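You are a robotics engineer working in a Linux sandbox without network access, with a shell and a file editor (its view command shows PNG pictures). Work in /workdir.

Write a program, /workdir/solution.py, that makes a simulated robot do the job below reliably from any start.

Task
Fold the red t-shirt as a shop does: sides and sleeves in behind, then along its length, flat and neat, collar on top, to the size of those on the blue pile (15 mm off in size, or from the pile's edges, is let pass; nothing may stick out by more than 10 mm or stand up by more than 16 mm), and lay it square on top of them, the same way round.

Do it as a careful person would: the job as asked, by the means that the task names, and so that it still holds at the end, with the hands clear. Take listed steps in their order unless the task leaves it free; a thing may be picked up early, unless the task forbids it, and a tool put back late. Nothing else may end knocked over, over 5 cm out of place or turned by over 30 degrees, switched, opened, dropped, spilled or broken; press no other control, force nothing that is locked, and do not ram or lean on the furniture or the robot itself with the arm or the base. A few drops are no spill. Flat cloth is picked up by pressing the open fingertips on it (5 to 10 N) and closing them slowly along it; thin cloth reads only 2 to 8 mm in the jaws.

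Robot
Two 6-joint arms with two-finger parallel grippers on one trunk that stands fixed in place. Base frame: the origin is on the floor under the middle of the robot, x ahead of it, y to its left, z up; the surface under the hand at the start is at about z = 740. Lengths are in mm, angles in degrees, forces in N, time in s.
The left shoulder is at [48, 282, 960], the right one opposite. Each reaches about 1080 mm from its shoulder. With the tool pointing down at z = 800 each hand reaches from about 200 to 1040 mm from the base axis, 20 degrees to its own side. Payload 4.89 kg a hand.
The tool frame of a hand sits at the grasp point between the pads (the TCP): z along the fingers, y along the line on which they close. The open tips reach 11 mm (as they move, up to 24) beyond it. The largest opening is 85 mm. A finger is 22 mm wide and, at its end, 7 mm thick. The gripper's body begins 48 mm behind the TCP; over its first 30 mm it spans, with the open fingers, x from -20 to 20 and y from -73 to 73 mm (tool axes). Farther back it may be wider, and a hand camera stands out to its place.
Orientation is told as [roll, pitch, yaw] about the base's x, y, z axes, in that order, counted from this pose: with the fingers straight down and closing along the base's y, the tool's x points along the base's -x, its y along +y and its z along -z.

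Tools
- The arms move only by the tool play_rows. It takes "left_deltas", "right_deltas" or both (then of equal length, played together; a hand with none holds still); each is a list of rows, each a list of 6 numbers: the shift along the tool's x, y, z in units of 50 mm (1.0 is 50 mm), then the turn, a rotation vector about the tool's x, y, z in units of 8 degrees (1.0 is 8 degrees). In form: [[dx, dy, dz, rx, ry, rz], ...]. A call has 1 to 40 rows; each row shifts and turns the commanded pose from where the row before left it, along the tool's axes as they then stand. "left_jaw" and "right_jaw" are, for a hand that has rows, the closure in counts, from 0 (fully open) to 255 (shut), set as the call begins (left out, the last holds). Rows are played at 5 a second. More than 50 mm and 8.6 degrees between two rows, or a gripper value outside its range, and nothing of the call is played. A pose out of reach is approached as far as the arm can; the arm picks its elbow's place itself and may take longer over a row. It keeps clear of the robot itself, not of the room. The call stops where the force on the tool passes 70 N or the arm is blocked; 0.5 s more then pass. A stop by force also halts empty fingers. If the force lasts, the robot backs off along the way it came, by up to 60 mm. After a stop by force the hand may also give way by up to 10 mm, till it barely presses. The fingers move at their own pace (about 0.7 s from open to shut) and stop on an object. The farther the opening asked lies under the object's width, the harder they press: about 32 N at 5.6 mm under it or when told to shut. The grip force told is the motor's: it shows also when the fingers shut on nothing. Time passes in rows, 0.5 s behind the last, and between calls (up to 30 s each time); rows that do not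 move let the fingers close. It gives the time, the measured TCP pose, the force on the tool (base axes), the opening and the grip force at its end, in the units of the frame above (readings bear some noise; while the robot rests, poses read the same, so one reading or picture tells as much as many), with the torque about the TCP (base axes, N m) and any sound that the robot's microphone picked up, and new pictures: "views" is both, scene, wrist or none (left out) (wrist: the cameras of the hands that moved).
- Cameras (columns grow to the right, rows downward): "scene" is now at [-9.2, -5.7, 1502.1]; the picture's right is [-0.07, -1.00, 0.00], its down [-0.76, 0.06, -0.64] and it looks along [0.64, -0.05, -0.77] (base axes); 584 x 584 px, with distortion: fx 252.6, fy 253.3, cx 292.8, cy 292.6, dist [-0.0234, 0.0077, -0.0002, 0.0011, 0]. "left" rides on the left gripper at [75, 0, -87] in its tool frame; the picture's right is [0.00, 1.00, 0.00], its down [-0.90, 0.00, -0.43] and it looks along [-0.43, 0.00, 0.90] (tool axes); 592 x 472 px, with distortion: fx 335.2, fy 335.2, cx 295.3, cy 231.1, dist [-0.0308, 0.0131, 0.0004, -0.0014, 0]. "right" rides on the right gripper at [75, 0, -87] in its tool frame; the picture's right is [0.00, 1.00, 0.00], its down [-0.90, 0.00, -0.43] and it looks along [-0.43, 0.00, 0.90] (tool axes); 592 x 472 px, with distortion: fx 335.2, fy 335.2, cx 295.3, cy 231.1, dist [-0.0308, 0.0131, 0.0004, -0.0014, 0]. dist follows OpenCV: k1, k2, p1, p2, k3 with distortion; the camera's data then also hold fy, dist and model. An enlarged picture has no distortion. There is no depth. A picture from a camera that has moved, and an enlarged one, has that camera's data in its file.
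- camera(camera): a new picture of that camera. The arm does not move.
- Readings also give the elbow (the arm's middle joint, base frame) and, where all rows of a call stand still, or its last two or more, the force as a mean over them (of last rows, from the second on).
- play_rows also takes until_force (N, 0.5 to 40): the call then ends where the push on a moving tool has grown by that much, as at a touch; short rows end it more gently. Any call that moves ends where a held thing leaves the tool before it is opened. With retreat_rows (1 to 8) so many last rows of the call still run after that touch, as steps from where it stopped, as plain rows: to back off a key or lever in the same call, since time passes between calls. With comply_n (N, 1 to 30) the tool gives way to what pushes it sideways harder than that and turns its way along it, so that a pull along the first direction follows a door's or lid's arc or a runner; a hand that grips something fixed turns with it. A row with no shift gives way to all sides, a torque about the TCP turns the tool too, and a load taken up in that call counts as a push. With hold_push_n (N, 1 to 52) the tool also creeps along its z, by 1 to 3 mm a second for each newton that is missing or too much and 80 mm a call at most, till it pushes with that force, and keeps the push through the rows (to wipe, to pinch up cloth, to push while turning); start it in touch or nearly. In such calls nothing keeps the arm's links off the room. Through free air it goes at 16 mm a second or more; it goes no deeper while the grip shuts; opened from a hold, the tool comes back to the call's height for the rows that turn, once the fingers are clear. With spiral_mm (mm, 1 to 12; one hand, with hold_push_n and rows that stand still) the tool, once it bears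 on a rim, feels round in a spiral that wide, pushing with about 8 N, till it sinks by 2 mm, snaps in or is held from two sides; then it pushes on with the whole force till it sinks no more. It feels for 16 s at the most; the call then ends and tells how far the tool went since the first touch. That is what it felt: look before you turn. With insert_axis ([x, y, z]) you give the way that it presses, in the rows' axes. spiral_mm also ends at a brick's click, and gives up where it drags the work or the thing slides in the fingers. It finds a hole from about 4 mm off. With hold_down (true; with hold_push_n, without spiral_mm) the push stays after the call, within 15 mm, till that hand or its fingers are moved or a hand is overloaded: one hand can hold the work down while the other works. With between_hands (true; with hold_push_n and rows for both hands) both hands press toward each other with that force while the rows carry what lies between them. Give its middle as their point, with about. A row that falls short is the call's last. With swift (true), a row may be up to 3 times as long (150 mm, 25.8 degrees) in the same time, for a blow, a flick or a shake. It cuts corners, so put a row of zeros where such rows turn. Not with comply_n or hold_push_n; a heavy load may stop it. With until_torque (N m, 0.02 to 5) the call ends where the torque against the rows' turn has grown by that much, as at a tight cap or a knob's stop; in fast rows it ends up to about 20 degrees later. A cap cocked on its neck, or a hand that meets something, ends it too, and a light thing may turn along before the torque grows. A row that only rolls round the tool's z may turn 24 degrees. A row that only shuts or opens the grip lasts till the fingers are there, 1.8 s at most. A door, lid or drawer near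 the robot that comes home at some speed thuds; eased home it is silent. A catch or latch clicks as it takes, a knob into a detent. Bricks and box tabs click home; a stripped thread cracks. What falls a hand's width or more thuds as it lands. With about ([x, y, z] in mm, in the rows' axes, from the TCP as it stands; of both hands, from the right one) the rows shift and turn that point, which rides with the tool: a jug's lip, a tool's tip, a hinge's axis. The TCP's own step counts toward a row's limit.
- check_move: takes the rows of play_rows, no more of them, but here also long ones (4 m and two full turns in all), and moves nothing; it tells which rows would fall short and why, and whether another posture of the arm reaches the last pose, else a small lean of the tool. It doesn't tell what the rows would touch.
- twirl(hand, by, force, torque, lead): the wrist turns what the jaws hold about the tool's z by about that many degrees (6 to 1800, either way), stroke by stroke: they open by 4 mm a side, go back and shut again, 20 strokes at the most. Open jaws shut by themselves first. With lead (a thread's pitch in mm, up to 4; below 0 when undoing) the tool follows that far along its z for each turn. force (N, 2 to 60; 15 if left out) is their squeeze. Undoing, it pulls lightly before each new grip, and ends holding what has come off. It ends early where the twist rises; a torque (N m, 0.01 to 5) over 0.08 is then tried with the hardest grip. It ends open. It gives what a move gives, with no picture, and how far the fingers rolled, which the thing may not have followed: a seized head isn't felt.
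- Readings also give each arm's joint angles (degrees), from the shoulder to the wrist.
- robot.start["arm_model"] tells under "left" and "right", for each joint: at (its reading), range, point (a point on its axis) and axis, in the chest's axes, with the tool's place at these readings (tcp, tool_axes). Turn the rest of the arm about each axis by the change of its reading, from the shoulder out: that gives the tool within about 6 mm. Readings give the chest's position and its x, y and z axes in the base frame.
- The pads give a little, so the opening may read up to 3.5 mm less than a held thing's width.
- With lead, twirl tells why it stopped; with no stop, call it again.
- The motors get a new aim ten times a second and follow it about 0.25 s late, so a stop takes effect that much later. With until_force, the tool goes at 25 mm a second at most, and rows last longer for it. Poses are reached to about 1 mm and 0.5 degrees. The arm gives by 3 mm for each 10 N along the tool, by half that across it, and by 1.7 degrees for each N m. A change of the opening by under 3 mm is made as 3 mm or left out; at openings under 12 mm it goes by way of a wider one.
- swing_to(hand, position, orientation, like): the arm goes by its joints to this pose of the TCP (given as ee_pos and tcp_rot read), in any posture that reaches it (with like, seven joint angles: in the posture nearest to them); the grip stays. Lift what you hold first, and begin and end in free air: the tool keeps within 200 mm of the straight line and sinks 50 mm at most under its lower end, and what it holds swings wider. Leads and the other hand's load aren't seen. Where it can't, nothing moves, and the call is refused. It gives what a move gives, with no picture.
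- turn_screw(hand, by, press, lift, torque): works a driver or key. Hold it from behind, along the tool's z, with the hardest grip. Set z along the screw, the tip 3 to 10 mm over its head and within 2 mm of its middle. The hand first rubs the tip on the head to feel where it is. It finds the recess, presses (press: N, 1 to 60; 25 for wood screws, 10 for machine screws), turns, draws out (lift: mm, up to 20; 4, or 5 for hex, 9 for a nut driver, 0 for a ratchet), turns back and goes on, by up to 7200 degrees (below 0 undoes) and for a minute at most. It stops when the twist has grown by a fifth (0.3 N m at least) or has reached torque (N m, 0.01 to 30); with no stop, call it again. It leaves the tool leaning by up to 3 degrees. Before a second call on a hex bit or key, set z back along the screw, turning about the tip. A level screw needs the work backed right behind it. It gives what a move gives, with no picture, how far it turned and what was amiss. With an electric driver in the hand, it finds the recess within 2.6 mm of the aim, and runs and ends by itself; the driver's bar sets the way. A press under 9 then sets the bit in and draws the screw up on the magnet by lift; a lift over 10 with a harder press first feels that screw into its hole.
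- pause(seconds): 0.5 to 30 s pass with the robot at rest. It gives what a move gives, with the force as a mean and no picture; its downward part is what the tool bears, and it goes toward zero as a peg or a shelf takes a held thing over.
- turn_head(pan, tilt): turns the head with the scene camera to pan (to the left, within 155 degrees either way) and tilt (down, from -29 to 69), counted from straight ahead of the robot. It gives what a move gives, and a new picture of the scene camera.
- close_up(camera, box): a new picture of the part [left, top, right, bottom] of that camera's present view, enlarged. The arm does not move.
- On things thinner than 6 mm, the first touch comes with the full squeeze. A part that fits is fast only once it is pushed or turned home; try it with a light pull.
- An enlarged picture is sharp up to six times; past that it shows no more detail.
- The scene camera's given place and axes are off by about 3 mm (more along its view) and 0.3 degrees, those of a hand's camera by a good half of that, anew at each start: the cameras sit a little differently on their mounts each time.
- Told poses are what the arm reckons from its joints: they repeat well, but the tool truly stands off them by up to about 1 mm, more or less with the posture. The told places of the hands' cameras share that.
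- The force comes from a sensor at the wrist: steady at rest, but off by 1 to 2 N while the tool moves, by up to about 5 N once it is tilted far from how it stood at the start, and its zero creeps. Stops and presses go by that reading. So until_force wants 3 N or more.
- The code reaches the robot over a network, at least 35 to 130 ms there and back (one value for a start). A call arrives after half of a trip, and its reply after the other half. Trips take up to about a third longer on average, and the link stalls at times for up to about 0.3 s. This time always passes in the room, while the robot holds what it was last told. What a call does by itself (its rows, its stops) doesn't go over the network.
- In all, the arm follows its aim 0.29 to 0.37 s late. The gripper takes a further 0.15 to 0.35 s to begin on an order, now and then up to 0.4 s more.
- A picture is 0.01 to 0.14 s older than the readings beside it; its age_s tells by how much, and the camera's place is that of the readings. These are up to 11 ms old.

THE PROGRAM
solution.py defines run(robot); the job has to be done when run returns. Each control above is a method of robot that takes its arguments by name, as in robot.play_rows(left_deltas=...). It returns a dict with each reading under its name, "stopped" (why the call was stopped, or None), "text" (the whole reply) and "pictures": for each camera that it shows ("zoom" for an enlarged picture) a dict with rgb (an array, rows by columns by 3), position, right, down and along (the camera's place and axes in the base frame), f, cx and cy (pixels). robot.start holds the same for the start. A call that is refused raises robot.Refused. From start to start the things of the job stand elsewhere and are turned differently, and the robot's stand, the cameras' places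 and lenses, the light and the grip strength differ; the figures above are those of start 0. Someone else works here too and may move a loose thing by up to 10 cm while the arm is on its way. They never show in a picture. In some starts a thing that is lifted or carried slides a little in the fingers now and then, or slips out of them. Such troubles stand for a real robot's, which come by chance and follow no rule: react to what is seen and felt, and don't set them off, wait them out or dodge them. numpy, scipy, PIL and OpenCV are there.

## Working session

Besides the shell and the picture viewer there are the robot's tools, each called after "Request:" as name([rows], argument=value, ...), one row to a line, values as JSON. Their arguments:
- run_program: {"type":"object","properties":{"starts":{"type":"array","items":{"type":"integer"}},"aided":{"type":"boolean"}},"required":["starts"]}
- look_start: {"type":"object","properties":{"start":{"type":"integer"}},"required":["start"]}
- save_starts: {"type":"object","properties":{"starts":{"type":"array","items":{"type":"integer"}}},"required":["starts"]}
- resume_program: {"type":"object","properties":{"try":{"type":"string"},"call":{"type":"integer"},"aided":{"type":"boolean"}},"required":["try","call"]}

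Start 0 reads:
time: 0.0
left_ee_pos: [628.0, 237.7, 1015.2]
left_tcp_rot: [0.0, -0.1, 0.1]
left_force: [0.0, 0.0, 0.0]
left_torque: [0.0, 0.0, 0.0]
left_opening: 85.1
left_finger_force: 0.0
left_joint angles: [4.8, 14.5, 0.0, 92.6, 107.2, 90.0, 4.9]
left_elbow: [164.9, 404.0, 1372.2]
right_ee_pos: [652.5, -308.2, 1006.8]
right_tcp_rot: [0.0, 0.1, 0.3]
right_force: [0.0, 0.0, 0.0]
right_torque: [0.0, 0.0, 0.0]
right_opening: 85.1
right_finger_force: 0.1
right_joint angles: [-2.2, 15.7, 0.0, 92.1, 107.7, 90.0, -2.5]
right_elbow: [175.0, -416.9, 1369.0]
chest position: [0.2, -0.1, 960.0]
chest axes: [[1.0, 0.0004, 0.0], [-0.0004, 1.0, 0.0], [0.0, 0.0, 1.0]]
head pan, tilt: [-4.3, 50.0]
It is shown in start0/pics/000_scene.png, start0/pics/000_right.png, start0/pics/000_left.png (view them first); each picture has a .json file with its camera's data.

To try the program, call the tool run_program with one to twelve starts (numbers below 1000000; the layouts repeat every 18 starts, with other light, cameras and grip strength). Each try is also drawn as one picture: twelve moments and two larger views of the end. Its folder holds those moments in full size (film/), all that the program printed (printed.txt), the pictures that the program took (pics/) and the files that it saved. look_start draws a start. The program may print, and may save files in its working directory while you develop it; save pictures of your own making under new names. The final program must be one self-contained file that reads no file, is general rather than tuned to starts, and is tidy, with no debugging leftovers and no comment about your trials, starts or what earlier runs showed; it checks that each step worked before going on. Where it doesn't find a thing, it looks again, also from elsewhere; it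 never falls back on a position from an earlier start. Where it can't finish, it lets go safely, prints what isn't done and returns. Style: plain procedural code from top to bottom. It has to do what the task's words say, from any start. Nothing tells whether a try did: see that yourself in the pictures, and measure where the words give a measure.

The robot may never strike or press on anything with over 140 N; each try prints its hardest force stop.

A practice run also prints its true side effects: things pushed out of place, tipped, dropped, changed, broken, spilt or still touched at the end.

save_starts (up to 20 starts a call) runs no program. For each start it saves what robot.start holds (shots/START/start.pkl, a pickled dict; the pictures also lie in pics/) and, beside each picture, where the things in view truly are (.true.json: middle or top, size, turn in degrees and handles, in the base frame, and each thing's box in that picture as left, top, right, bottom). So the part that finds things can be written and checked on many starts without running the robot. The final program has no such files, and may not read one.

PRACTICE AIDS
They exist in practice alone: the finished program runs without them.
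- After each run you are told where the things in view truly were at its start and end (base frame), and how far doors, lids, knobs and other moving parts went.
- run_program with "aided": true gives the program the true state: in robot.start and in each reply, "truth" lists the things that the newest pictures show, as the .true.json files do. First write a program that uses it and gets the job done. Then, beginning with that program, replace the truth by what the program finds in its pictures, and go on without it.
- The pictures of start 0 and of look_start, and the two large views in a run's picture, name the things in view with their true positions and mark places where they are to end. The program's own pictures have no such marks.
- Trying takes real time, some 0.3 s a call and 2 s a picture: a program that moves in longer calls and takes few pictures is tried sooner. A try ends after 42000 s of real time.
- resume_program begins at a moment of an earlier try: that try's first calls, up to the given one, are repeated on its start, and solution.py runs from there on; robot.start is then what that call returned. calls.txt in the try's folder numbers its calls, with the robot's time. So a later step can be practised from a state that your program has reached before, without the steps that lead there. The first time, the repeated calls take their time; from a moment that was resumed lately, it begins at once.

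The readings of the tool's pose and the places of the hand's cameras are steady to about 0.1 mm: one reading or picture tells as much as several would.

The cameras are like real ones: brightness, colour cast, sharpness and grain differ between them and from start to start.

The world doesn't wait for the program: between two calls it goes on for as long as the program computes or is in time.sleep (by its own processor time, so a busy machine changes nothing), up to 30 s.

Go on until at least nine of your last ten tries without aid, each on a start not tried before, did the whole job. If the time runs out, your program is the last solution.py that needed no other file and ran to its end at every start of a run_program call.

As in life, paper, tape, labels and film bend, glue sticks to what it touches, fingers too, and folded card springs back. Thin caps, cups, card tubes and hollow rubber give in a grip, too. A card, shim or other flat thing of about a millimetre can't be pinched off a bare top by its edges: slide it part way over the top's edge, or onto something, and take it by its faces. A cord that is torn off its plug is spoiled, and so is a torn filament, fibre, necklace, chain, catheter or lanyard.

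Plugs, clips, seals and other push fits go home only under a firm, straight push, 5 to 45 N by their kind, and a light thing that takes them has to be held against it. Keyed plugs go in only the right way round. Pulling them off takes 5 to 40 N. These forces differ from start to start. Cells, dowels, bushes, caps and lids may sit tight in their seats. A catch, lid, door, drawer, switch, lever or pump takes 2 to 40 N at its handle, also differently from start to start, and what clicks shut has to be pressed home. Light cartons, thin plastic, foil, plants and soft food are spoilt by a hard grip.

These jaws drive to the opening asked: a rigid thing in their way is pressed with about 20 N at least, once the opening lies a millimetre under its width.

```bash
cd /workdir; ls -laR . | head -50; cat start0/pics/*.json; nproc; free -g; python3 -c "import cv2, numpy, scipy; print(cv2.__version__, numpy.__version__, scipy.__version__)"
```

```text
.:
total 16
drwxr-xr-x  4 agent agent 4096 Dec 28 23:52 .
drwxr-xr-x 22 root  root  4096 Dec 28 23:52 ..
drwxr-xr-x  2 agent agent 4096 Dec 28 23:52 pics
drwxr-xr-x  3 agent agent 4096 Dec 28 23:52 start0

./pics:
total 8
drwxr-xr-x 2 agent agent 4096 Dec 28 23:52 .
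drwxr-xr-x 4 agent agent 4096 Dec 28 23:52 ..

./start0:
total 12
drwxr-xr-x 3 agent agent 4096 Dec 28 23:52 .
drwxr-xr-x 4 agent agent 4096 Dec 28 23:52 ..
drwxr-xr-x 2 agent agent 4096 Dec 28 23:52 pics

./start0/pics:
total 1200
drwxr-xr-x 2 agent agent   4096 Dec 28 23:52 .
drwxr-xr-x 3 agent agent   4096 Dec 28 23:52 ..
-rw-r--r-- 1 agent agent    271 Jan  1  1970 000_left.json
-rw-r--r-- 1 agent agent 369774 Jan  1  1970 000_left.png
-rw-r--r-- 1 agent agent    271 Jan  1  1970 000_right.json
-rw-r--r-- 1 agent agent 328252 Jan  1  1970 000_right.png
-rw-r--r-- 1 agent agent    274 Jan  1  1970 000_scene.json
-rw-r--r-- 1 agent agent 501018 Jan  1  1970 000_scene.png
{"position": [551.8, 237.1, 1101.4], "right": [-0.0028, 1.0, 0.0009], "down": [0.9012, 0.0021, 0.4335], "along": [0.4335, 0.002, -0.9012], "f": 335.2, "cx": 295.3, "cy": 231.1, "fy": 335.2, "dist": [-0.0308, 0.0131, 0.0004, -0.0014, 0], "model": "radial", "age_s": 0.077}{"position": [577.0, -309.0, 1093.8], "right": [-0.0057, 1.0, 0.0022], "down": [0.903, 0.0043, 0.4297], "along": [0.4297, 0.0044, -0.903], "f": 335.2, "cx": 295.3, "cy": 231.1, "fy": 335.2, "dist": [-0.0308, 0.0131, 0.0004, -0.0014, 0], "model": "radial", "age_s": 0.072}{"position": [-9.2, -5.7, 1502.1], "right": [-0.0742, -0.9972, 0.0], "down": [-0.7636, 0.0568, -0.6432], "along": [0.6415, -0.0477, -0.7657], "f": 252.6, "cx": 292.8, "cy": 292.6, "fy": 253.3, "dist": [-0.0234, 0.0077, -0.0002, 0.0011, 0], "model": "radial", "age_s": 0.077}2
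               total        used        free      shared  buff/cache   available
Mem:               3           0           3           0           0           3
Swap:              0           0           0
4.12.0 2.3.5 1.16.1
```

View /workdir/start0/pics/000_scene.png

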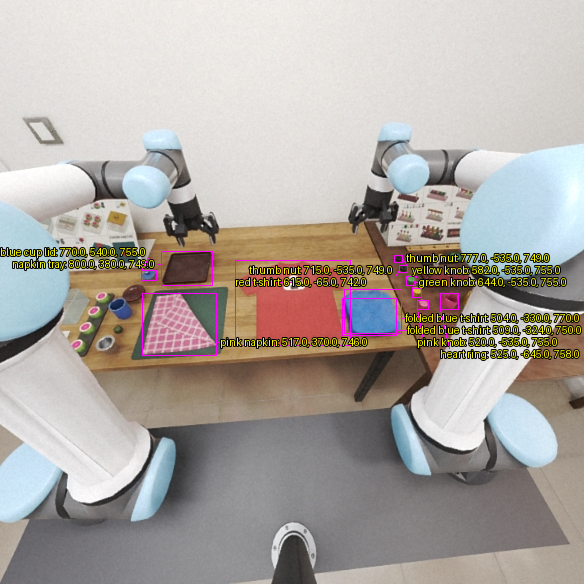

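View /workdir/start0/pics/000_left.png

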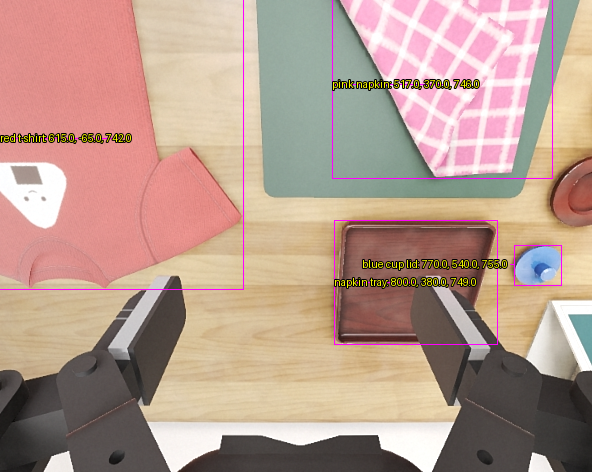

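View /workdir/start0/pics/000_right.png

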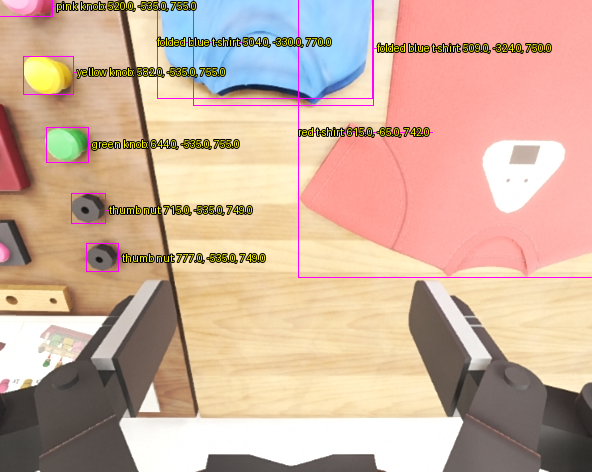

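Request:
save_starts(starts=[0,1,2,3,4,5,6,7,8,9,10,11,12,13,14,15,16,17])

```text
shots/0: start.pkl, pics/000_scene.true.json, pics/000_right.true.json, pics/000_left.true.json
shots/1: start.pkl, pics/000_scene.true.json, pics/000_right.true.json, pics/000_left.true.json
shots/2: start.pkl, pics/000_scene.true.json, pics/000_right.true.json, pics/000_left.true.json
shots/3: start.pkl, pics/000_scene.true.json, pics/000_right.true.json, pics/000_left.true.json
shots/4: start.pkl, pics/000_scene.true.json, pics/000_right.true.json, pics/000_left.true.json
shots/5: start.pkl, pics/000_scene.true.json, pics/000_right.true.json, pics/000_left.true.json
shots/6: start.pkl, pics/000_scene.true.json, pics/000_right.true.json, pics/000_left.true.json
shots/7: start.pkl, pics/000_scene.true.json, pics/000_right.true.json, pics/000_left.true.json
shots/8: start.pkl, pics/000_scene.true.json, pics/000_right.true.json, pics/000_left.true.json
shots/9: start.pkl, pics/000_scene.true.json, pics/000_right.true.json, pics/000_left.true.json
shots/10: start.pkl, pics/000_scene.true.json, pics/000_right.true.json, pics/000_left.true.json
shots/11: start.pkl, pics/000_scene.true.json, pics/000_right.true.json, pics/000_left.true.json
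shots/12: start.pkl, pics/000_scene.true.json, pics/000_right.true.json, pics/000_left.true.json
shots/13: start.pkl, pics/000_scene.true.json, pics/000_right.true.json, pics/000_left.true.json
shots/14: start.pkl, pics/000_scene.true.json, pics/000_right.true.json, pics/000_left.true.json
shots/15: start.pkl, pics/000_scene.true.json, pics/000_right.true.json, pics/000_left.true.json
shots/16: start.pkl, pics/000_scene.true.json, pics/000_right.true.json, pics/000_left.true.json
shots/17: start.pkl, pics/000_scene.true.json, pics/000_right.true.json, pics/000_left.true.json
```

```bash
cd /workdir; cat shots/0/pics/000_scene.true.json; echo; python3 -c "
import pickle,json
s=pickle.load(open('shots/0/start.pkl','rb'))
for k,v in s.items():
    if k=='pictures':
        for c,p in v.items(): print(c,{a:(b if a!='rgb' else b.shape) for a,b in p.items()})
    else: print(k,v)
for i in range(18):
    t=json.load(open(f'shots/{i}/pics/000_scene.true.json'))
    t = t if isinstance(t,list) else t.get('things',t)
    print(i)
    for o in t:
        if 'shirt' in o.get('name',''): print('   ',o)
"
```

```text
{"time_s": 0.0, "things": [{"name": "red t-shirt", "centre": [615.0, -65.0, 742.0], "corners": [[410.0, 86.0, 742.0], [410.0, -215.0, 743.0], [716.0, -295.0, 743.0], [716.0, 166.0, 743.0]], "top_z": 748.0, "own_corners": [[410.0, 86.0, 742.0], [410.0, -215.0, 743.0], [716.0, -295.0, 743.0], [716.0, 166.0, 743.0]], "lies_open": 1.0, "neck": [795.0, -65.0, 742.0], "box": [235, 260, 350, 345]}, {"name": "folded blue t-shirt", "centre": [504.0, -330.0, 770.0], "size": [180.0, 199.0, 20.0], "yaw": -92.0, "tilt": 0, "foot_top_z": [760.0, 781.0], "box": [344, 289, 401, 333]}, {"name": "folded blue t-shirt", "centre": [509.0, -324.0, 750.0], "size": [180.0, 199.0, 20.0], "yaw":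 -95.0, "tilt": 0, "foot_top_z": [740.0, 760.0], "box": [342, 298, 396, 335]}, {"name": "pink napkin", "centre": [517.0, 370.0, 746.0], "corners": [[403.0, 461.0, 744.0], [416.0, 218.0, 753.0], [655.0, 390.0, 752.0], [652.0, 476.0, 744.0]], "top_z": 760.0, "own_corners": [[403.0, 461.0, 744.0], [416.0, 218.0, 753.0], [519.0, 444.0, 745.0], [652.0, 476.0, 744.0]], "lies_open": 0.66, "box": [142, 293, 216, 355]}, {"name": "green knob", "centre": [644.0, -535.0, 755.0], "size": [31.0, 31.0, 30.0], "yaw": -90.0, "tilt": 0, "foot_top_z": [740.0, 770.0], "box": [406, 276, 415, 285]}, {"name": "yellow knob", "centre": [582.0, -535.0, 755.0], "size": [31.0, 31.0, 30.0], "yaw": -90.0, "tilt": 0, "foot_top_z": [740.0, 770.0], "box": [412, 288, 421, 297]}, {"name": "thumb nut", "centre": [715.0, -535.0, 749.0], "size": [31.0, 31.0, 18.0], "yaw": -90.0, "tilt": 0, "foot_top_z": [740.0, 758.0], "box": [399, 265, 407, 272]}, {"name": "napkin tray", "centre": [800.0, 380.0, 749.0], "size": [180.0, 180.0, 18.0], "yaw": -90.0, "tilt": 0, "foot_top_z": [740.0, 758.0], "box": [161, 251, 212, 285]}, {"name": "pink knob", "centre": [520.0, -535.0, 755.0], "size": [31.0, 31.0, 30.0], "yaw": -90.0, "tilt": 0, "foot_top_z": [740.0, 770.0], "box": [417, 300, 428, 309]}, {"name": "thumb nut", "centre": [777.0, -535.0, 749.0], "size": [31.0, 31.0, 18.0], "yaw": -90.0, "tilt": 0, "foot_top_z": [740.0, 758.0], "box": [394, 255, 402, 262]}, {"name": "blue cup lid", "centre": [770.0, 540.0, 755.0], "size": [56.0, 56.0, 31.0], "yaw": -90.0, "tilt": 0, "foot_top_z": [740.0, 771.0], "box": [141, 270, 156, 280]}, {"name": "heart ring", "centre": [525.0, -645.0, 758.0], "size": [53.0, 49.0, 36.0], "yaw": -78.0, "tilt": 0, "foot_top_z": [740.0, 776.0], "box": [440, 293, 458, 309]}]}
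stopped None
text time: 0.0
left_ee_pos: [628.0, 237.7, 1015.2]
left_tcp_rot: [0.0, -0.1, 0.1]
left_force: [0.0, 0.0, 0.0]
left_torque: [0.0, 0.0, 0.0]
left_opening: 85.1
left_finger_force: 0.0
left_joint angles: [4.8, 14.5, 0.0, 92.6, 107.2, 90.0, 4.9]
left_elbow: [164.9, 404.0, 1372.2]
right_ee_pos: [652.5, -308.2, 1006.8]
right_tcp_rot: [0.0, 0.1, 0.3]
right_force: [0.0, 0.0, 0.0]
right_torque: [0.0, 0.0, 0.0]
right_opening: 85.1
right_finger_force: 0.1
right_joint angles: [-2.2, 15.7, 0.0, 92.1, 107.7, 90.0, -2.5]
right_elbow: [175.0, -416.9, 1369.0]
chest position: [0.2, -0.1, 960.0]
chest axes: [[1.0, 0.0004, 0.0], [-0.0004, 1.0, 0.0], [0.0, 0.0, 1.0]]
head pan, tilt: [-4.3, 50.0]
time 0.0
left_ee_pos [628.0, 237.7, 1015.2]
left_tcp_rot [0.0, -0.1, 0.1]
left_force [0.0, 0.0, 0.0]
left_torque [0.0, 0.0, 0.0]
left_opening 85.1
left_finger_force 0.0
left_joint angles [4.8, 14.5, 0.0, 92.6, 107.2, 90.0, 4.9]
left_elbow [164.9, 404.0, 1372.2]
right_ee_pos [652.5, -308.2, 1006.8]
right_tcp_rot [0.0, 0.1, 0.3]
right_force [0.0, 0.0, 0.0]
right_torque [0.0, 0.0, 0.0]
right_opening 85.1
right_finger_force 0.1
right_joint angles [-2.2, 15.7, 0.0, 92.1, 107.7, 90.0, -2.5]
right_elbow [175.0, -416.9, 1369.0]
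chest position [0.2, -0.1, 960.0]
chest axes [[1.0, 0.0004, 0.0], [-0.0004, 1.0, 0.0], [0.0, 0.0, 1.0]]
head pan, tilt [-4.3, 50.0]
scene {'position': array([  -9.2,   -5.7, 1502.1]), 'right': array([-0.0742, -0.9972,  0.    ]), 'down': array([-0.7636,  0.0568, -0.6432]), 'along': array([ 0.6415, -0.0477, -0.7657]), 'f': 252.6, 'cx': 292.8, 'cy': 292.6, 'fy': 253.3, 'dist': array([-0.0234,  0.0077, -0.0002,  0.0011,  0.    ]), 'model': 'radial', 'age_s': 0.077, 'rgb': (584, 584, 3)}
right {'position': array([ 577. , -309. , 1093.8]), 'right': array([-0.0057,  1.    ,  0.0022]), 'down': array([0.903 , 0.0043, 0.4297]), 'along': array([ 0.4297,  0.0044, -0.903 ]), 'f': 335.2, 'cx': 295.3, 'cy': 231.1, 'fy': 335.2, 'dist': array([-0.0308,  0.0131,  0.0004, -0.0014,  0.    ]), 'model': 'radial', 'age_s': 0.072, 'rgb': (472, 592, 3)}
left {'position': array([ 551.8,  237.1, 1101.4]), 'right': array([-2.8e-03,  1.0e+00,  9.0e-04]), 'down': array([0.9012, 0.0021, 0.4335]), 'along': array([ 0.4335,  0.002 , -0.9012]), 'f': 335.2, 'cx': 295.3, 'cy': 231.1, 'fy': 335.2, 'dist': array([-0.0308,  0.0131,  0.0004, -0.0014,  0.    ]), 'model': 'radial', 'age_s': 0.077, 'rgb': (472, 592, 3)}
arm_model {'left': {'at': [4.83, 14.45, 0.0, 92.57, 107.15, 89.97, 4.92], 'range': [[-170.0, 170.0], [-95.0, 112.0], [0.0, 0.0], [2.0, 164.0], [-66.0, 273.0], [-170.0, 170.0], [-175.0, 175.0]], 'point': [[60.0, 420.0, 0.0], [48.4, 282.5, 0.0], [48.4, 282.5, 0.0], [165.1, 404.1, 411.6], [538.6, 372.5, 296.8], [527.9, 246.0, 296.8], [627.8, 237.5, 197.1]], 'axis': [[0.0, 0.0, -1.0], [0.0842, 0.9964, 0.0], [0.0, 0.0, 0.0], [0.0842, 0.9964, 0.0], [-0.0842, -0.9964, 0.0], [0.9964, -0.0842, 0.0024], [-0.0023, 0.0008, 1.0]], 'slides': [False, False, False, False, False, False, False], 'tcp': [628.1, 237.4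, 55.0], 'tool_axes': [[-1.0, -0.0016, -0.0023], [-0.0016, 1.0, -0.0008], [0.0023, -0.0008, -1.0]]}, 'right': {'at': [-2.19, 15.7, 0.0, 92.15, 107.75, 89.99, -2.46], 'range': [[-170.0, 170.0], [-95.0, 112.0], [0.0, 0.0], [2.0, 164.0], [-66.0, 273.0], [-170.0, 170.0], [-175.0, 175.0]], 'point': [[60.0, -420.0, 0.0], [65.3, -282.1, 0.0], [65.3, -282.1, 0.0], [175.2, -417.4, 409.1], [548.0, -431.7, 289.0], [552.9, -304.8, 289.0], [652.7, -308.6, 188.9]], 'axis': [[0.0, 0.0, 1.0], [0.0382, 0.9993, 0.0], [0.0, 0.0, 0.0], [0.0382, 0.9993, 0.0], [-0.0382, -0.9993, 0.0], [-0.9993, 0.0382, 0.0017], [-0.0016, 0.0002, -1.0]], 'slides': [False, False, False, False, False, False, False], 'tcp': [652.4, -308.5, 46.8], 'tool_axes': [[-1.0, -0.0046, 0.0016], [-0.0046, 1.0, 0.0002], [-0.0016, 0.0002, -1.0]]}}
0
    {'name': 'red t-shirt', 'centre': [615.0, -65.0, 742.0], 'corners': [[410.0, 86.0, 742.0], [410.0, -215.0, 743.0], [716.0, -295.0, 743.0], [716.0, 166.0, 743.0]], 'top_z': 748.0, 'own_corners': [[410.0, 86.0, 742.0], [410.0, -215.0, 743.0], [716.0, -295.0, 743.0], [716.0, 166.0, 743.0]], 'lies_open': 1.0, 'neck': [795.0, -65.0, 742.0], 'box': [235, 260, 350, 345]}
    {'name': 'folded blue t-shirt', 'centre': [504.0, -330.0, 770.0], 'size': [180.0, 199.0, 20.0], 'yaw': -92.0, 'tilt': 0, 'foot_top_z': [760.0, 781.0], 'box': [344, 289, 401, 333]}
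    {'name': 'folded blue t-shirt', 'centre': [509.0, -324.0, 750.0], 'size': [180.0, 199.0, 20.0], 'yaw': -95.0, 'tilt': 0, 'foot_top_z': [740.0, 760.0], 'box': [342, 298, 396, 335]}
1
    {'name': 'red t-shirt', 'centre': [715.0, 35.0, 742.0], 'corners': [[510.0, 186.0, 742.0], [510.0, -115.0, 743.0], [816.0, -195.0, 743.0], [816.0, 266.0, 743.0]], 'top_z': 748.0, 'own_corners': [[510.0, 186.0, 742.0], [510.0, -115.0, 743.0], [816.0, -195.0, 743.0], [816.0, 266.0, 743.0]], 'lies_open': 1.0, 'neck': [895.0, 35.0, 742.0], 'box': [244, 283, 348, 357]}
    {'name': 'folded blue t-shirt', 'centre': [599.0, -222.0, 770.0], 'size': [180.0, 199.0, 20.0], 'yaw': -84.0, 'tilt': 0, 'foot_top_z': [760.0, 781.0], 'box': [335, 315, 389, 356]}
    {'name': 'folded blue t-shirt', 'centre': [604.0, -216.0, 750.0], 'size': [180.0, 199.0, 20.0], 'yaw': -87.0, 'tilt': 0, 'foot_top_z': [740.0, 760.0], 'box': [333, 323, 385, 359]}
2
    {'name': 'red t-shirt', 'centre': [715.0, -15.0, 742.0], 'corners': [[510.0, 136.0, 742.0], [510.0, -165.0, 743.0], [816.0, -245.0, 743.0], [816.0, 216.0, 743.0]], 'top_z': 748.0, 'own_corners': [[510.0, 136.0, 742.0], [510.0, -165.0, 743.0], [816.0, -245.0, 743.0], [816.0, 216.0, 743.0]], 'lies_open': 1.0, 'neck': [895.0, -15.0, 742.0], 'box': [271, 216, 394, 303]}
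    {'name': 'folded blue t-shirt', 'centre': [588.0, -289.0, 770.0], 'size': [180.0, 199.0, 20.0], 'yaw': -88.0, 'tilt': 0, 'foot_top_z': [760.0, 781.0], 'box': [383, 261, 442, 310]}
    {'name': 'folded blue t-shirt', 'centre': [594.0, -283.0, 750.0], 'size': [180.0, 199.0, 20.0], 'yaw': -91.0, 'tilt': 0, 'foot_top_z': [740.0, 760.0], 'box': [380, 268, 435, 312]}
3
    {'name': 'red t-shirt', 'centre': [615.0, -65.0, 742.0], 'corners': [[410.0, 86.0, 742.0], [410.0, -215.0, 743.0], [716.0, -295.0, 743.0], [716.0, 166.0, 743.0]], 'top_z': 748.0, 'own_corners': [[410.0, 86.0, 742.0], [410.0, -215.0, 743.0], [716.0, -295.0, 743.0], [716.0, 166.0, 743.0]], 'lies_open': 1.0, 'neck': [795.0, -65.0, 742.0], 'box': [246, 259, 348, 334]}
    {'name': 'folded blue t-shirt', 'centre': [497.0, -349.0, 770.0], 'size': [180.0, 199.0, 20.0], 'yaw': -86.0, 'tilt': 0, 'foot_top_z': [760.0, 781.0], 'box': [346, 287, 400, 328]}
    {'name': 'folded blue t-shirt', 'centre': [503.0, -342.0, 750.0], 'size': [180.0, 199.0, 20.0], 'yaw': -88.0, 'tilt': 0, 'foot_top_z': [740.0, 760.0], 'box': [344, 290, 394, 329]}
4
    {'name': 'red t-shirt', 'centre': [665.0, 35.0, 742.0], 'corners': [[460.0, 186.0, 742.0], [460.0, -116.0, 743.0], [766.0, -195.0, 743.0], [766.0, 265.0, 743.0]], 'top_z': 748.0, 'own_corners': [[460.0, 186.0, 742.0], [460.0, -116.0, 743.0], [766.0, -195.0, 743.0], [766.0, 265.0, 743.0]], 'lies_open': 1.0, 'neck': [845.0, 35.0, 742.0], 'box': [239, 250, 360, 335]}
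    {'name': 'folded blue t-shirt', 'centre': [536.0, -236.0, 770.0], 'size': [180.0, 199.0, 20.0], 'yaw': -89.0, 'tilt': 0, 'foot_top_z': [760.0, 781.0], 'box': [349, 291, 408, 340]}
    {'name': 'folded blue t-shirt', 'centre': [541.0, -230.0, 750.0], 'size': [180.0, 199.0, 20.0], 'yaw': -91.0, 'tilt': 0, 'foot_top_z': [740.0, 760.0], 'box': [347, 298, 402, 341]}
5
    {'name': 'red t-shirt', 'centre': [665.0, -15.0, 742.0], 'corners': [[460.0, 136.0, 742.0], [460.0, -165.0, 743.0], [766.0, -245.0, 743.0], [766.0, 216.0, 743.0]], 'top_z': 748.0, 'own_corners': [[460.0, 136.0, 742.0], [460.0, -165.0, 743.0], [766.0, -245.0, 743.0], [766.0, 216.0, 743.0]], 'lies_open': 1.0, 'neck': [845.0, -15.0, 742.0], 'box': [216, 267, 320, 345]}
    {'name': 'folded blue t-shirt', 'centre': [531.0, -291.0, 770.0], 'size': [180.0, 199.0, 20.0], 'yaw': -90.0, 'tilt': 0, 'foot_top_z': [760.0, 781.0], 'box': [318, 293, 370, 333]}
    {'name': 'folded blue t-shirt', 'centre': [537.0, -285.0, 750.0], 'size': [180.0, 199.0, 20.0], 'yaw': -93.0, 'tilt': 0, 'foot_top_z': [740.0, 760.0], 'box': [317, 302, 366, 335]}
6
    {'name': 'red t-shirt', 'centre': [665.0, -65.0, 742.0], 'corners': [[460.0, 86.0, 742.0], [460.0, -216.0, 743.0], [766.0, -295.0, 743.0], [766.0, 165.0, 743.0]], 'top_z': 748.0, 'own_corners': [[460.0, 86.0, 742.0], [460.0, -216.0, 743.0], [766.0, -295.0, 743.0], [766.0, 165.0, 743.0]], 'lies_open': 1.0, 'neck': [845.0, -65.0, 742.0], 'box': [180, 269, 309, 369]}
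    {'name': 'folded blue t-shirt', 'centre': [554.0, -337.0, 770.0], 'size': [180.0, 199.0, 20.0], 'yaw': -86.0, 'tilt': 0, 'foot_top_z': [760.0, 781.0], 'box': [304, 287, 370, 336]}
    {'name': 'folded blue t-shirt', 'centre': [560.0, -331.0, 750.0], 'size': [180.0, 199.0, 20.0], 'yaw': -88.0, 'tilt': 0, 'foot_top_z': [740.0, 760.0], 'box': [303, 300, 366, 339]}
7
    {'name': 'red t-shirt', 'centre': [715.0, 35.0, 742.0], 'corners': [[510.0, 186.0, 742.0], [510.0, -116.0, 743.0], [816.0, -195.0, 743.0], [816.0, 265.0, 743.0]], 'top_z': 748.0, 'own_corners': [[510.0, 186.0, 742.0], [510.0, -116.0, 743.0], [816.0, -195.0, 743.0], [816.0, 265.0, 743.0]], 'lies_open': 1.0, 'neck': [895.0, 35.0, 742.0], 'box': [260, 252, 366, 327]}
    {'name': 'folded blue t-shirt', 'centre': [605.0, -235.0, 770.0], 'size': [180.0, 199.0, 20.0], 'yaw': -85.0, 'tilt': 0, 'foot_top_z': [760.0, 781.0], 'box': [354, 287, 407, 328]}
    {'name': 'folded blue t-shirt', 'centre': [611.0, -229.0, 750.0], 'size': [180.0, 199.0, 20.0], 'yaw': -88.0, 'tilt': 0, 'foot_top_z': [740.0, 760.0], 'box': [352, 293, 401, 330]}
8
    {'name': 'red t-shirt', 'centre': [715.0, -15.0, 742.0], 'corners': [[510.0, 136.0, 742.0], [510.0, -165.0, 743.0], [816.0, -245.0, 743.0], [816.0, 216.0, 743.0]], 'top_z': 748.0, 'own_corners': [[510.0, 136.0, 742.0], [510.0, -165.0, 743.0], [816.0, -245.0, 743.0], [816.0, 216.0, 743.0]], 'lies_open': 1.0, 'neck': [895.0, -15.0, 742.0], 'box': [269, 216, 399, 308]}
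    {'name': 'folded blue t-shirt', 'centre': [599.0, -283.0, 770.0], 'size': [180.0, 199.0, 20.0], 'yaw': -86.0, 'tilt': 0, 'foot_top_z': [760.0, 781.0], 'box': [385, 260, 448, 311]}
    {'name': 'folded blue t-shirt', 'centre': [604.0, -276.0, 750.0], 'size': [180.0, 199.0, 20.0], 'yaw': -89.0, 'tilt': 0, 'foot_top_z': [740.0, 760.0], 'box': [381, 268, 441, 312]}
9
    {'name': 'red t-shirt', 'centre': [615.0, -65.0, 742.0], 'corners': [[410.0, 86.0, 742.0], [410.0, -215.0, 743.0], [716.0, -295.0, 743.0], [716.0, 166.0, 743.0]], 'top_z': 748.0, 'own_corners': [[410.0, 86.0, 742.0], [410.0, -215.0, 743.0], [716.0, -295.0, 743.0], [716.0, 166.0, 743.0]], 'lies_open': 1.0, 'neck': [795.0, -65.0, 742.0], 'box': [253, 253, 361, 330]}
    {'name': 'folded blue t-shirt', 'centre': [498.0, -340.0, 770.0], 'size': [180.0, 199.0, 20.0], 'yaw': -98.0, 'tilt': 0, 'foot_top_z': [760.0, 781.0], 'box': [359, 283, 410, 327]}
    {'name': 'folded blue t-shirt', 'centre': [504.0, -335.0, 750.0], 'size': [180.0, 199.0, 20.0], 'yaw': -100.0, 'tilt': 0, 'foot_top_z': [740.0, 760.0], 'box': [357, 288, 404, 328]}
10
    {'name': 'red t-shirt', 'centre': [665.0, -65.0, 742.0], 'corners': [[460.0, 86.0, 742.0], [460.0, -215.0, 743.0], [766.0, -295.0, 743.0], [766.0, 166.0, 743.0]], 'top_z': 748.0, 'own_corners': [[460.0, 86.0, 742.0], [460.0, -215.0, 743.0], [766.0, -295.0, 743.0], [766.0, 166.0, 743.0]], 'lies_open': 1.0, 'neck': [845.0, -65.0, 742.0], 'box': [233, 230, 347, 312]}
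    {'name': 'folded blue t-shirt', 'centre': [547.0, -323.0, 770.0], 'size': [180.0, 199.0, 20.0], 'yaw': -88.0, 'tilt': 0, 'foot_top_z': [760.0, 781.0], 'box': [338, 259, 396, 302]}
    {'name': 'folded blue t-shirt', 'centre': [552.0, -316.0, 750.0], 'size': [180.0, 199.0, 20.0], 'yaw': -91.0, 'tilt': 0, 'foot_top_z': [740.0, 760.0], 'box': [337, 268, 390, 303]}
11
    {'name': 'red t-shirt', 'centre': [665.0, 85.0, 742.0], 'corners': [[460.0, 236.0, 742.0], [460.0, -66.0, 743.0], [766.0, -145.0, 743.0], [766.0, 315.0, 743.0]], 'top_z': 748.0, 'own_corners': [[460.0, 236.0, 742.0], [460.0, -66.0, 743.0], [766.0, -145.0, 743.0], [766.0, 315.0, 743.0]], 'lies_open': 1.0, 'neck': [845.0, 85.0, 742.0], 'box': [251, 262, 373, 354]}
    {'name': 'folded blue t-shirt', 'centre': [550.0, -176.0, 770.0], 'size': [180.0, 199.0, 20.0], 'yaw': -83.0, 'tilt': 0, 'foot_top_z': [760.0, 781.0], 'box': [353, 307, 414, 359]}
    {'name': 'folded blue t-shirt', 'centre': [555.0, -169.0, 750.0], 'size': [180.0, 199.0, 20.0], 'yaw': -86.0, 'tilt': 0, 'foot_top_z': [740.0, 760.0], 'box': [351, 313, 408, 360]}
12
    {'name': 'red t-shirt', 'centre': [615.0, -65.0, 742.0], 'corners': [[410.0, 86.0, 742.0], [410.0, -216.0, 743.0], [716.0, -295.0, 743.0], [716.0, 165.0, 743.0]], 'top_z': 748.0, 'own_corners': [[410.0, 86.0, 742.0], [410.0, -216.0, 743.0], [716.0, -295.0, 743.0], [716.0, 165.0, 743.0]], 'lies_open': 1.0, 'neck': [795.0, -65.0, 742.0], 'box': [274, 237, 387, 321]}
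    {'name': 'folded blue t-shirt', 'centre': [508.0, -332.0, 770.0], 'size': [180.0, 199.0, 20.0], 'yaw': -88.0, 'tilt': 0, 'foot_top_z': [760.0, 781.0], 'box': [376, 275, 432, 322]}
    {'name': 'folded blue t-shirt', 'centre': [513.0, -326.0, 750.0], 'size': [180.0, 199.0, 20.0], 'yaw': -90.0, 'tilt': 0, 'foot_top_z': [740.0, 760.0], 'box': [373, 280, 425, 322]}
13
    {'name': 'red t-shirt', 'centre': [615.0, -15.0, 742.0], 'corners': [[410.0, 136.0, 742.0], [410.0, -166.0, 743.0], [716.0, -245.0, 743.0], [716.0, 215.0, 743.0]], 'top_z': 748.0, 'own_corners': [[410.0, 136.0, 742.0], [410.0, -166.0, 743.0], [716.0, -245.0, 743.0], [716.0, 215.0, 743.0]], 'lies_open': 1.0, 'neck': [795.0, -15.0, 742.0], 'box': [237, 242, 343, 318]}
    {'name': 'folded blue t-shirt', 'centre': [498.0, -295.0, 770.0], 'size': [180.0, 199.0, 20.0], 'yaw': -84.0, 'tilt': 0, 'foot_top_z': [760.0, 781.0], 'box': [338, 272, 393, 315]}
    {'name': 'folded blue t-shirt', 'centre': [503.0, -288.0, 750.0], 'size': [180.0, 199.0, 20.0], 'yaw': -87.0, 'tilt': 0, 'foot_top_z': [740.0, 760.0], 'box': [336, 280, 388, 316]}
14
    {'name': 'red t-shirt', 'centre': [665.0, 35.0, 742.0], 'corners': [[460.0, 186.0, 742.0], [460.0, -116.0, 743.0], [766.0, -195.0, 743.0], [766.0, 265.0, 743.0]], 'top_z': 748.0, 'own_corners': [[460.0, 186.0, 742.0], [460.0, -116.0, 743.0], [766.0, -195.0, 743.0], [766.0, 265.0, 743.0]], 'lies_open': 1.0, 'neck': [845.0, 35.0, 742.0], 'box': [239, 258, 338, 327]}
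    {'name': 'folded blue t-shirt', 'centre': [546.0, -233.0, 770.0], 'size': [180.0, 199.0, 20.0], 'yaw': -89.0, 'tilt': 0, 'foot_top_z': [760.0, 781.0], 'box': [329, 288, 376, 326]}
    {'name': 'folded blue t-shirt', 'centre': [552.0, -226.0, 750.0], 'size': [180.0, 199.0, 20.0], 'yaw': -92.0, 'tilt': 0, 'foot_top_z': [740.0, 760.0], 'box': [328, 294, 372, 327]}
15
    {'name': 'red t-shirt', 'centre': [615.0, -15.0, 742.0], 'corners': [[410.0, 136.0, 742.0], [410.0, -166.0, 743.0], [716.0, -245.0, 743.0], [716.0, 215.0, 743.0]], 'top_z': 748.0, 'own_corners': [[410.0, 136.0, 742.0], [410.0, -166.0, 743.0], [716.0, -245.0, 743.0], [716.0, 215.0, 743.0]], 'lies_open': 1.0, 'neck': [795.0, -15.0, 742.0], 'box': [247, 254, 360, 334]}
    {'name': 'folded blue t-shirt', 'centre': [495.0, -287.0, 770.0], 'size': [180.0, 199.0, 20.0], 'yaw': -100.0, 'tilt': 0, 'foot_top_z': [760.0, 781.0], 'box': [354, 288, 404, 336]}
    {'name': 'folded blue t-shirt', 'centre': [502.0, -282.0, 750.0], 'size': [180.0, 199.0, 20.0], 'yaw': -102.0, 'tilt': 0, 'foot_top_z': [740.0, 760.0], 'box': [351, 293, 398, 337]}
16
    {'name': 'red t-shirt', 'centre': [615.0, -15.0, 742.0], 'corners': [[410.0, 136.0, 742.0], [410.0, -165.0, 743.0], [716.0, -245.0, 743.0], [716.0, 216.0, 743.0]], 'top_z': 748.0, 'own_corners': [[410.0, 136.0, 742.0], [410.0, -165.0, 743.0], [716.0, -245.0, 743.0], [716.0, 216.0, 743.0]], 'lies_open': 1.0, 'neck': [795.0, -15.0, 742.0], 'box': [238, 254, 360, 341]}
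    {'name': 'folded blue t-shirt', 'centre': [500.0, -292.0, 770.0], 'size': [180.0, 199.0, 20.0], 'yaw': -93.0, 'tilt': 0, 'foot_top_z': [760.0, 781.0], 'box': [354, 291, 412, 340]}
    {'name': 'folded blue t-shirt', 'centre': [506.0, -286.0, 750.0], 'size': [180.0, 199.0, 20.0], 'yaw': -96.0, 'tilt': 0, 'foot_top_z': [740.0, 760.0], 'box': [352, 297, 407, 341]}
17
    {'name': 'red t-shirt', 'centre': [715.0, 35.0, 742.0], 'corners': [[510.0, 186.0, 742.0], [510.0, -115.0, 743.0], [816.0, -195.0, 743.0], [816.0, 266.0, 743.0]], 'top_z': 748.0, 'own_corners': [[510.0, 186.0, 742.0], [510.0, -115.0, 743.0], [816.0, -195.0, 743.0], [816.0, 266.0, 743.0]], 'lies_open': 1.0, 'neck': [895.0, 35.0, 742.0], 'box': [219, 289, 326, 365]}
    {'name': 'folded blue t-shirt', 'centre': [613.0, -231.0, 770.0], 'size': [180.0, 199.0, 20.0], 'yaw': -86.0, 'tilt': 0, 'foot_top_z': [760.0, 781.0], 'box': [317, 313, 371, 355]}
    {'name': 'folded blue t-shirt', 'centre': [619.0, -224.0, 750.0], 'size': [180.0, 199.0, 20.0], 'yaw': -89.0, 'tilt': 0, 'foot_top_z': [740.0, 760.0], 'box': [315, 322, 366, 356]}
```

```bash
cd /workdir; mkdir -p dev; python3 -c "
import pickle,numpy as np,cv2
ims=[]
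for i in range(18):
    s=pickle.load(open(f'shots/{i}/start.pkl','rb'))
    im=s['pictures']['scene']['rgb'][170:420,90:490].copy()
    im=cv2.resize(im,None,fx=1.5,fy=1.5,interpolation=cv2.INTER_CUBIC)
    cv2.putText(im,str(i),(5,25),0,0.9,(0,0,0),2)
    ims.append(im)
for k in range(2):
    m=np.vstack([np.hstack(ims[k*9+r*3:k*9+r*3+3]) for r in range(3)])
    cv2.imwrite(f'dev/m{k}.png',m[...,::-1])
"
```

```text
(no output)
```

View /workdir/dev/m0.png

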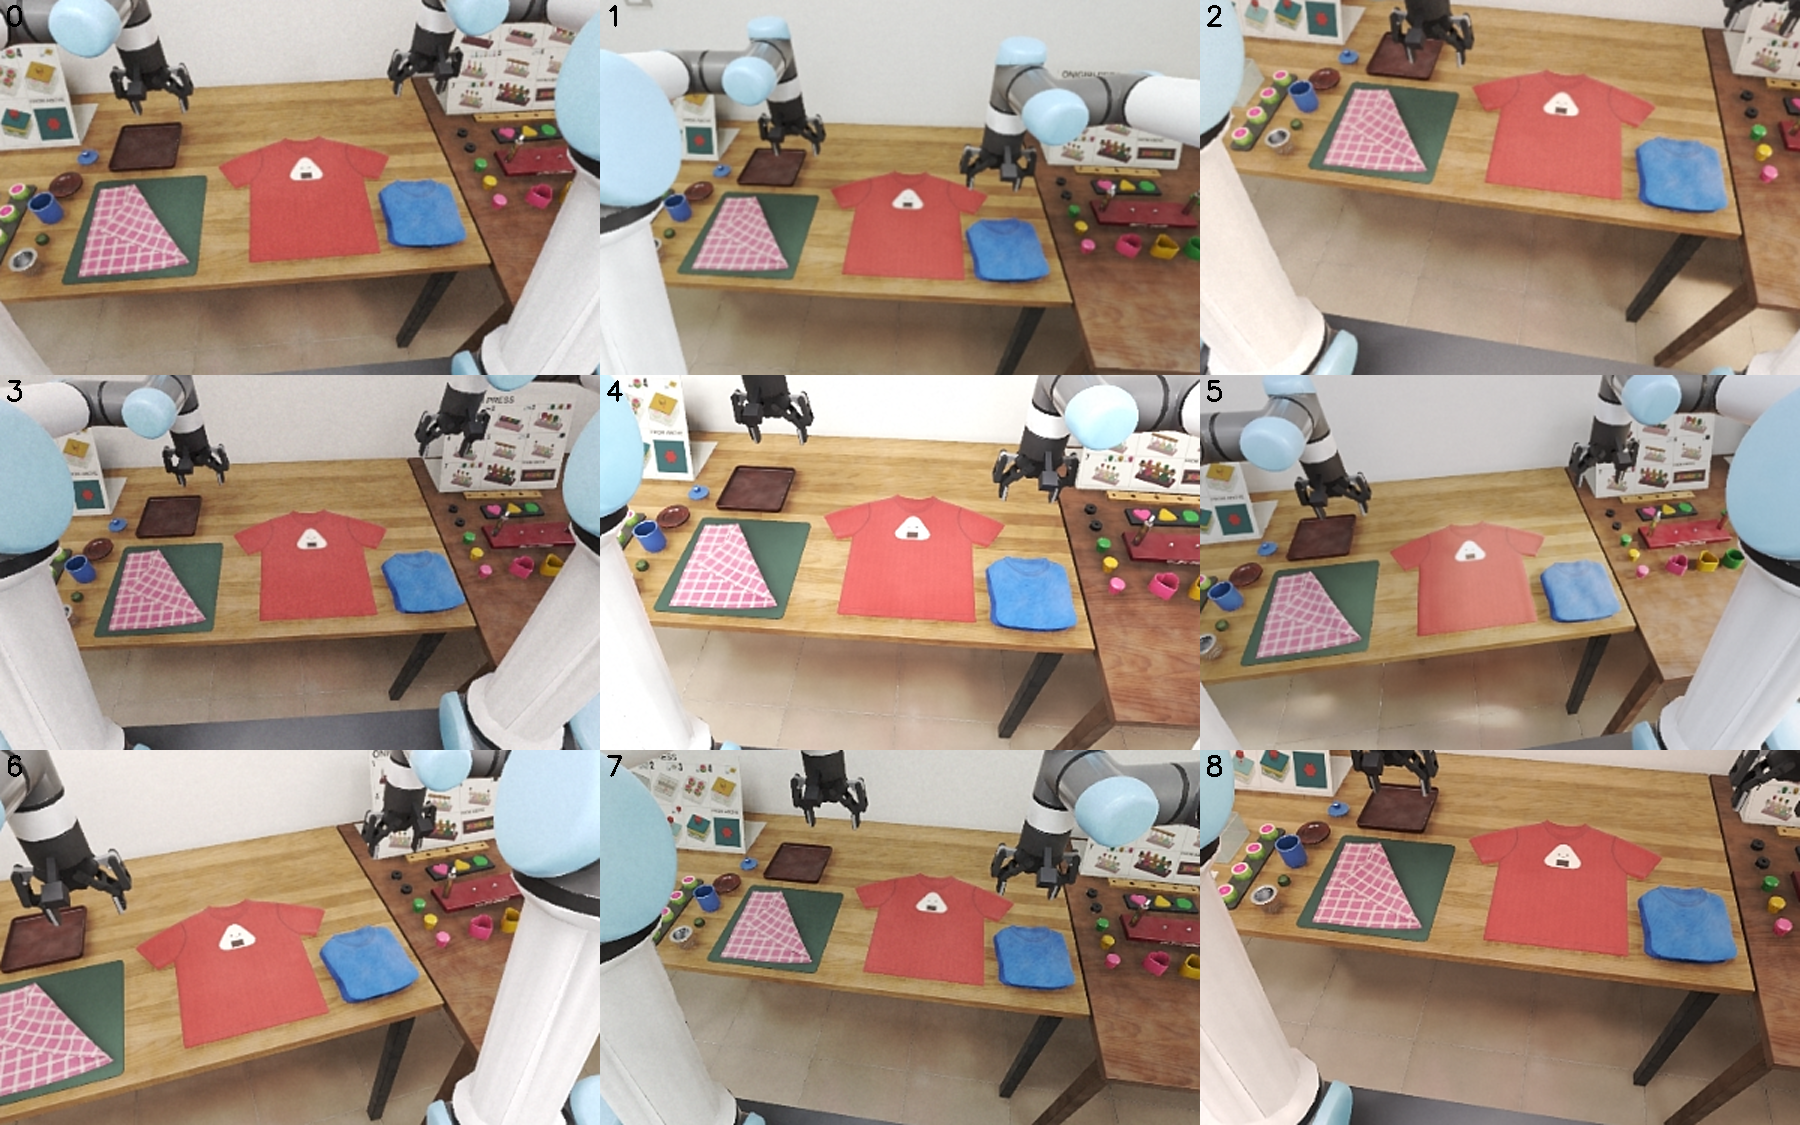

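View /workdir/dev/m1.png

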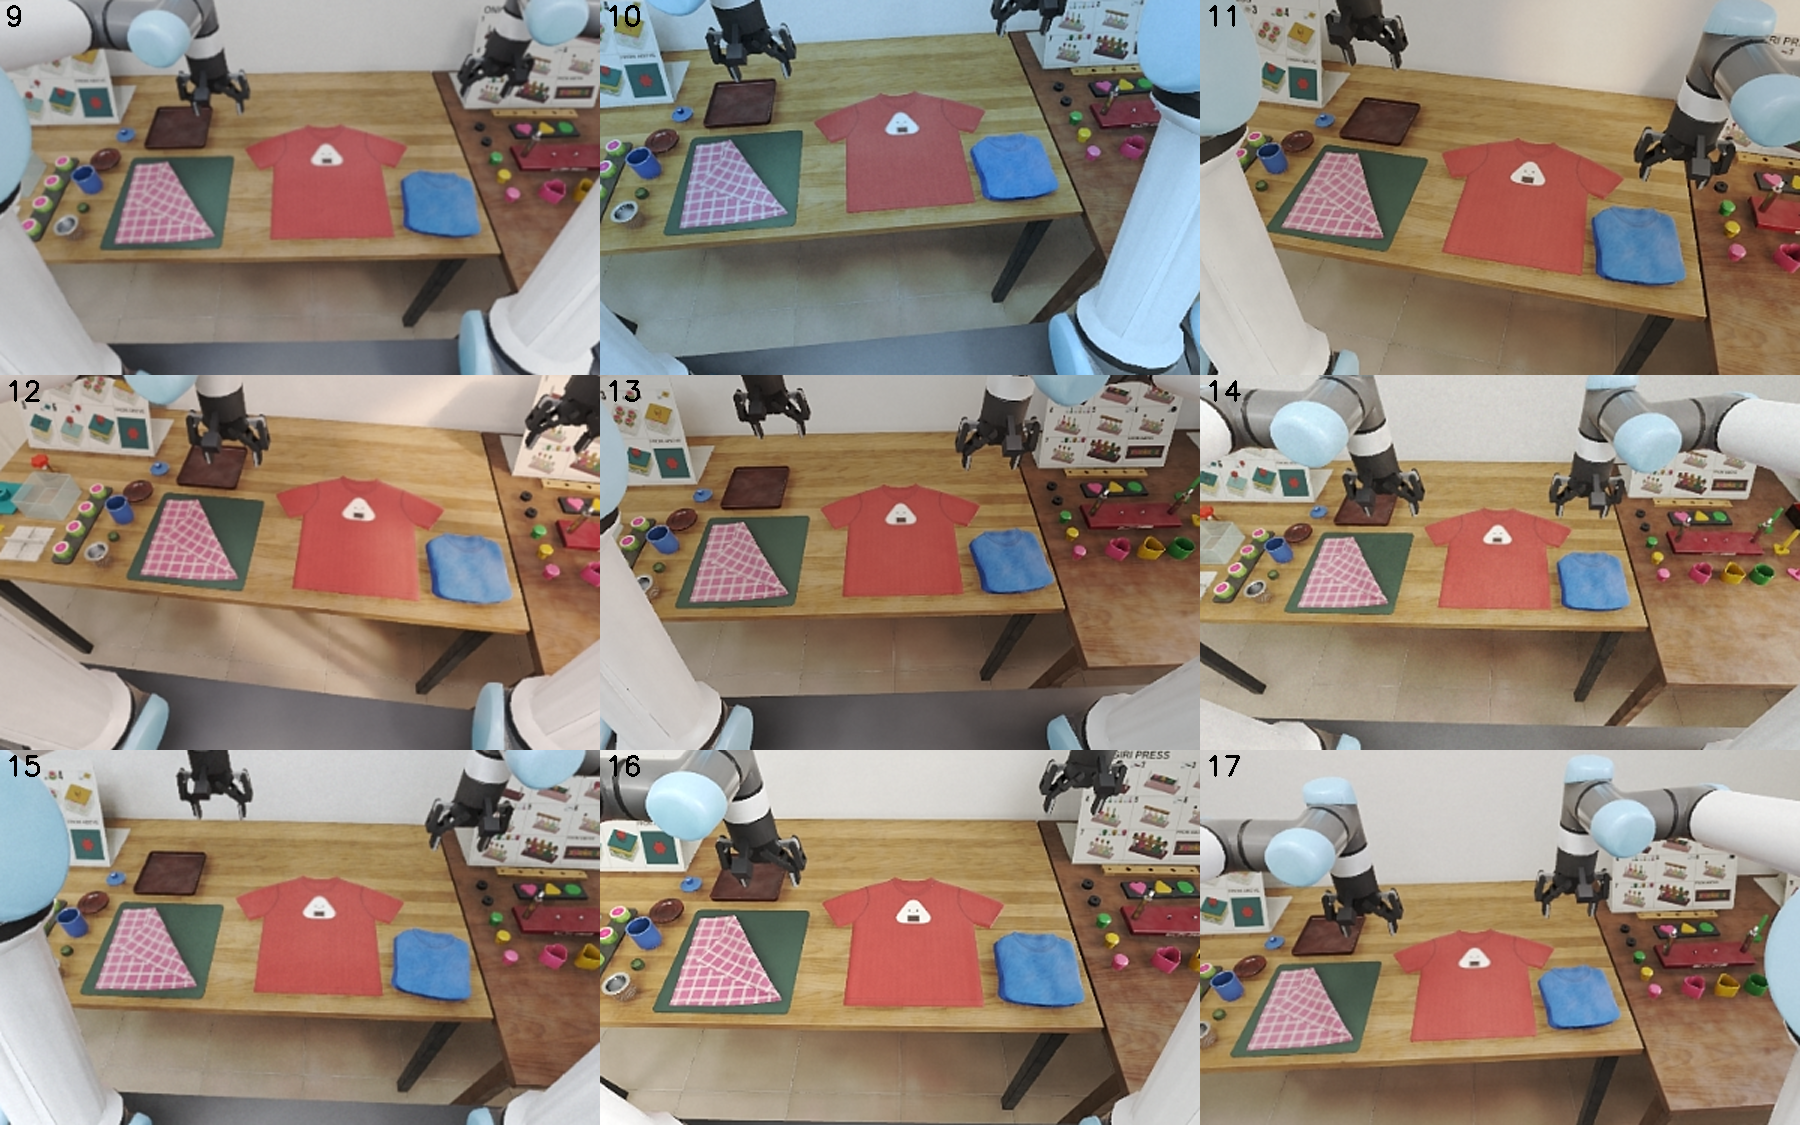

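```bash
cd /workdir; cat > dev/util.py <<'E'
import numpy as np, cv2, json, pickle
def project(p, P):
    P=np.asarray(P,float)
    d=P-np.asarray(p['position'])
    z=d@np.asarray(p['along']); x=d@np.asarray(p['right'])/z; y=d@np.asarray(p['down'])/z
    k=p.get('dist')
    if k is not None:
        r2=x*x+y*y; g=1+k[0]*r2+k[1]*r2*r2+k[4]*r2**3
        x,y=x*g+2*k[2]*x*y+k[3]*(r2+2*x*x), y*g+k[2]*(r2+2*y*y)+2*k[3]*x*y
    return np.stack([p['cx']+p['f']*x, p['cy']+p.get('fy',p['f'])*y],-1)
def top(p,x0,x1,y0,y1,z=742,s=1.0,grid=True):
    xs=np.arange(x1,x0,-1/s); ys=np.arange(y1,y0,-1/s)
    X,Y=np.meshgrid(xs,ys,indexing='ij')
    uv=project(p,np.stack([X,Y,np.full_like(X,z)],-1)).astype(np.float32)
    im=cv2.remap(p['rgb'],uv[...,0],uv[...,1],cv2.INTER_CUBIC)
    if grid:
        for x in range(int(np.ceil(x0/50))*50,int(x1),50):
            r=int((x1-x)*s); im[r,::4]=0; cv2.putText(im,str(x),(0,r),0,0.4,(0,0,0),1)
        for y in range(int(np.ceil(y0/50))*50+50*(y0%50==0),int(y1),50):
            c=int((y1-y)*s); im[::4,c]=0; cv2.putText(im,str(y),(c,12),0,0.4,(0,0,0),1)
    return im
def load(path):
    p=json.load(open(path[:-4]+'.json')); p['rgb']=cv2.imread(path)[...,::-1].copy(); return p
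E
python3 -c "
import sys; sys.path.insert(0,'dev')
from util import *
s=pickle.load(open('shots/0/start.pkl','rb'))
im=top(s['pictures']['scene'],300,1100,-600,500,s=1.2)
cv2.imwrite('dev/t.png',im[...,::-1])
im=top(s['pictures']['right'],450,900,-500,100,s=2)
cv2.imwrite('dev/t2.png',im[...,::-1])
"
```

```text
Traceback (most recent call last):
  File "<string>", line 5, in <module>
    im=top(s['pictures']['scene'],300,1100,-600,500,s=1.2)
  File "/workdir/dev/util.py", line 18, in top
    r=int((x1-x)*s); im[r,::4]=0; cv2.putText(im,str(x),(0,r),0,0.4,(0,0,0),1)
                     ~~^^^^^^^
IndexError: index 960 is out of bounds for axis 0 with size 960
```

View /workdir/dev/t.png

```text
The path /workdir/dev/t.png does not exist. Please provide a valid path.
```

View /workdir/dev/t2.png

```text
The path /workdir/dev/t2.png does not exist. Please provide a valid path.
```

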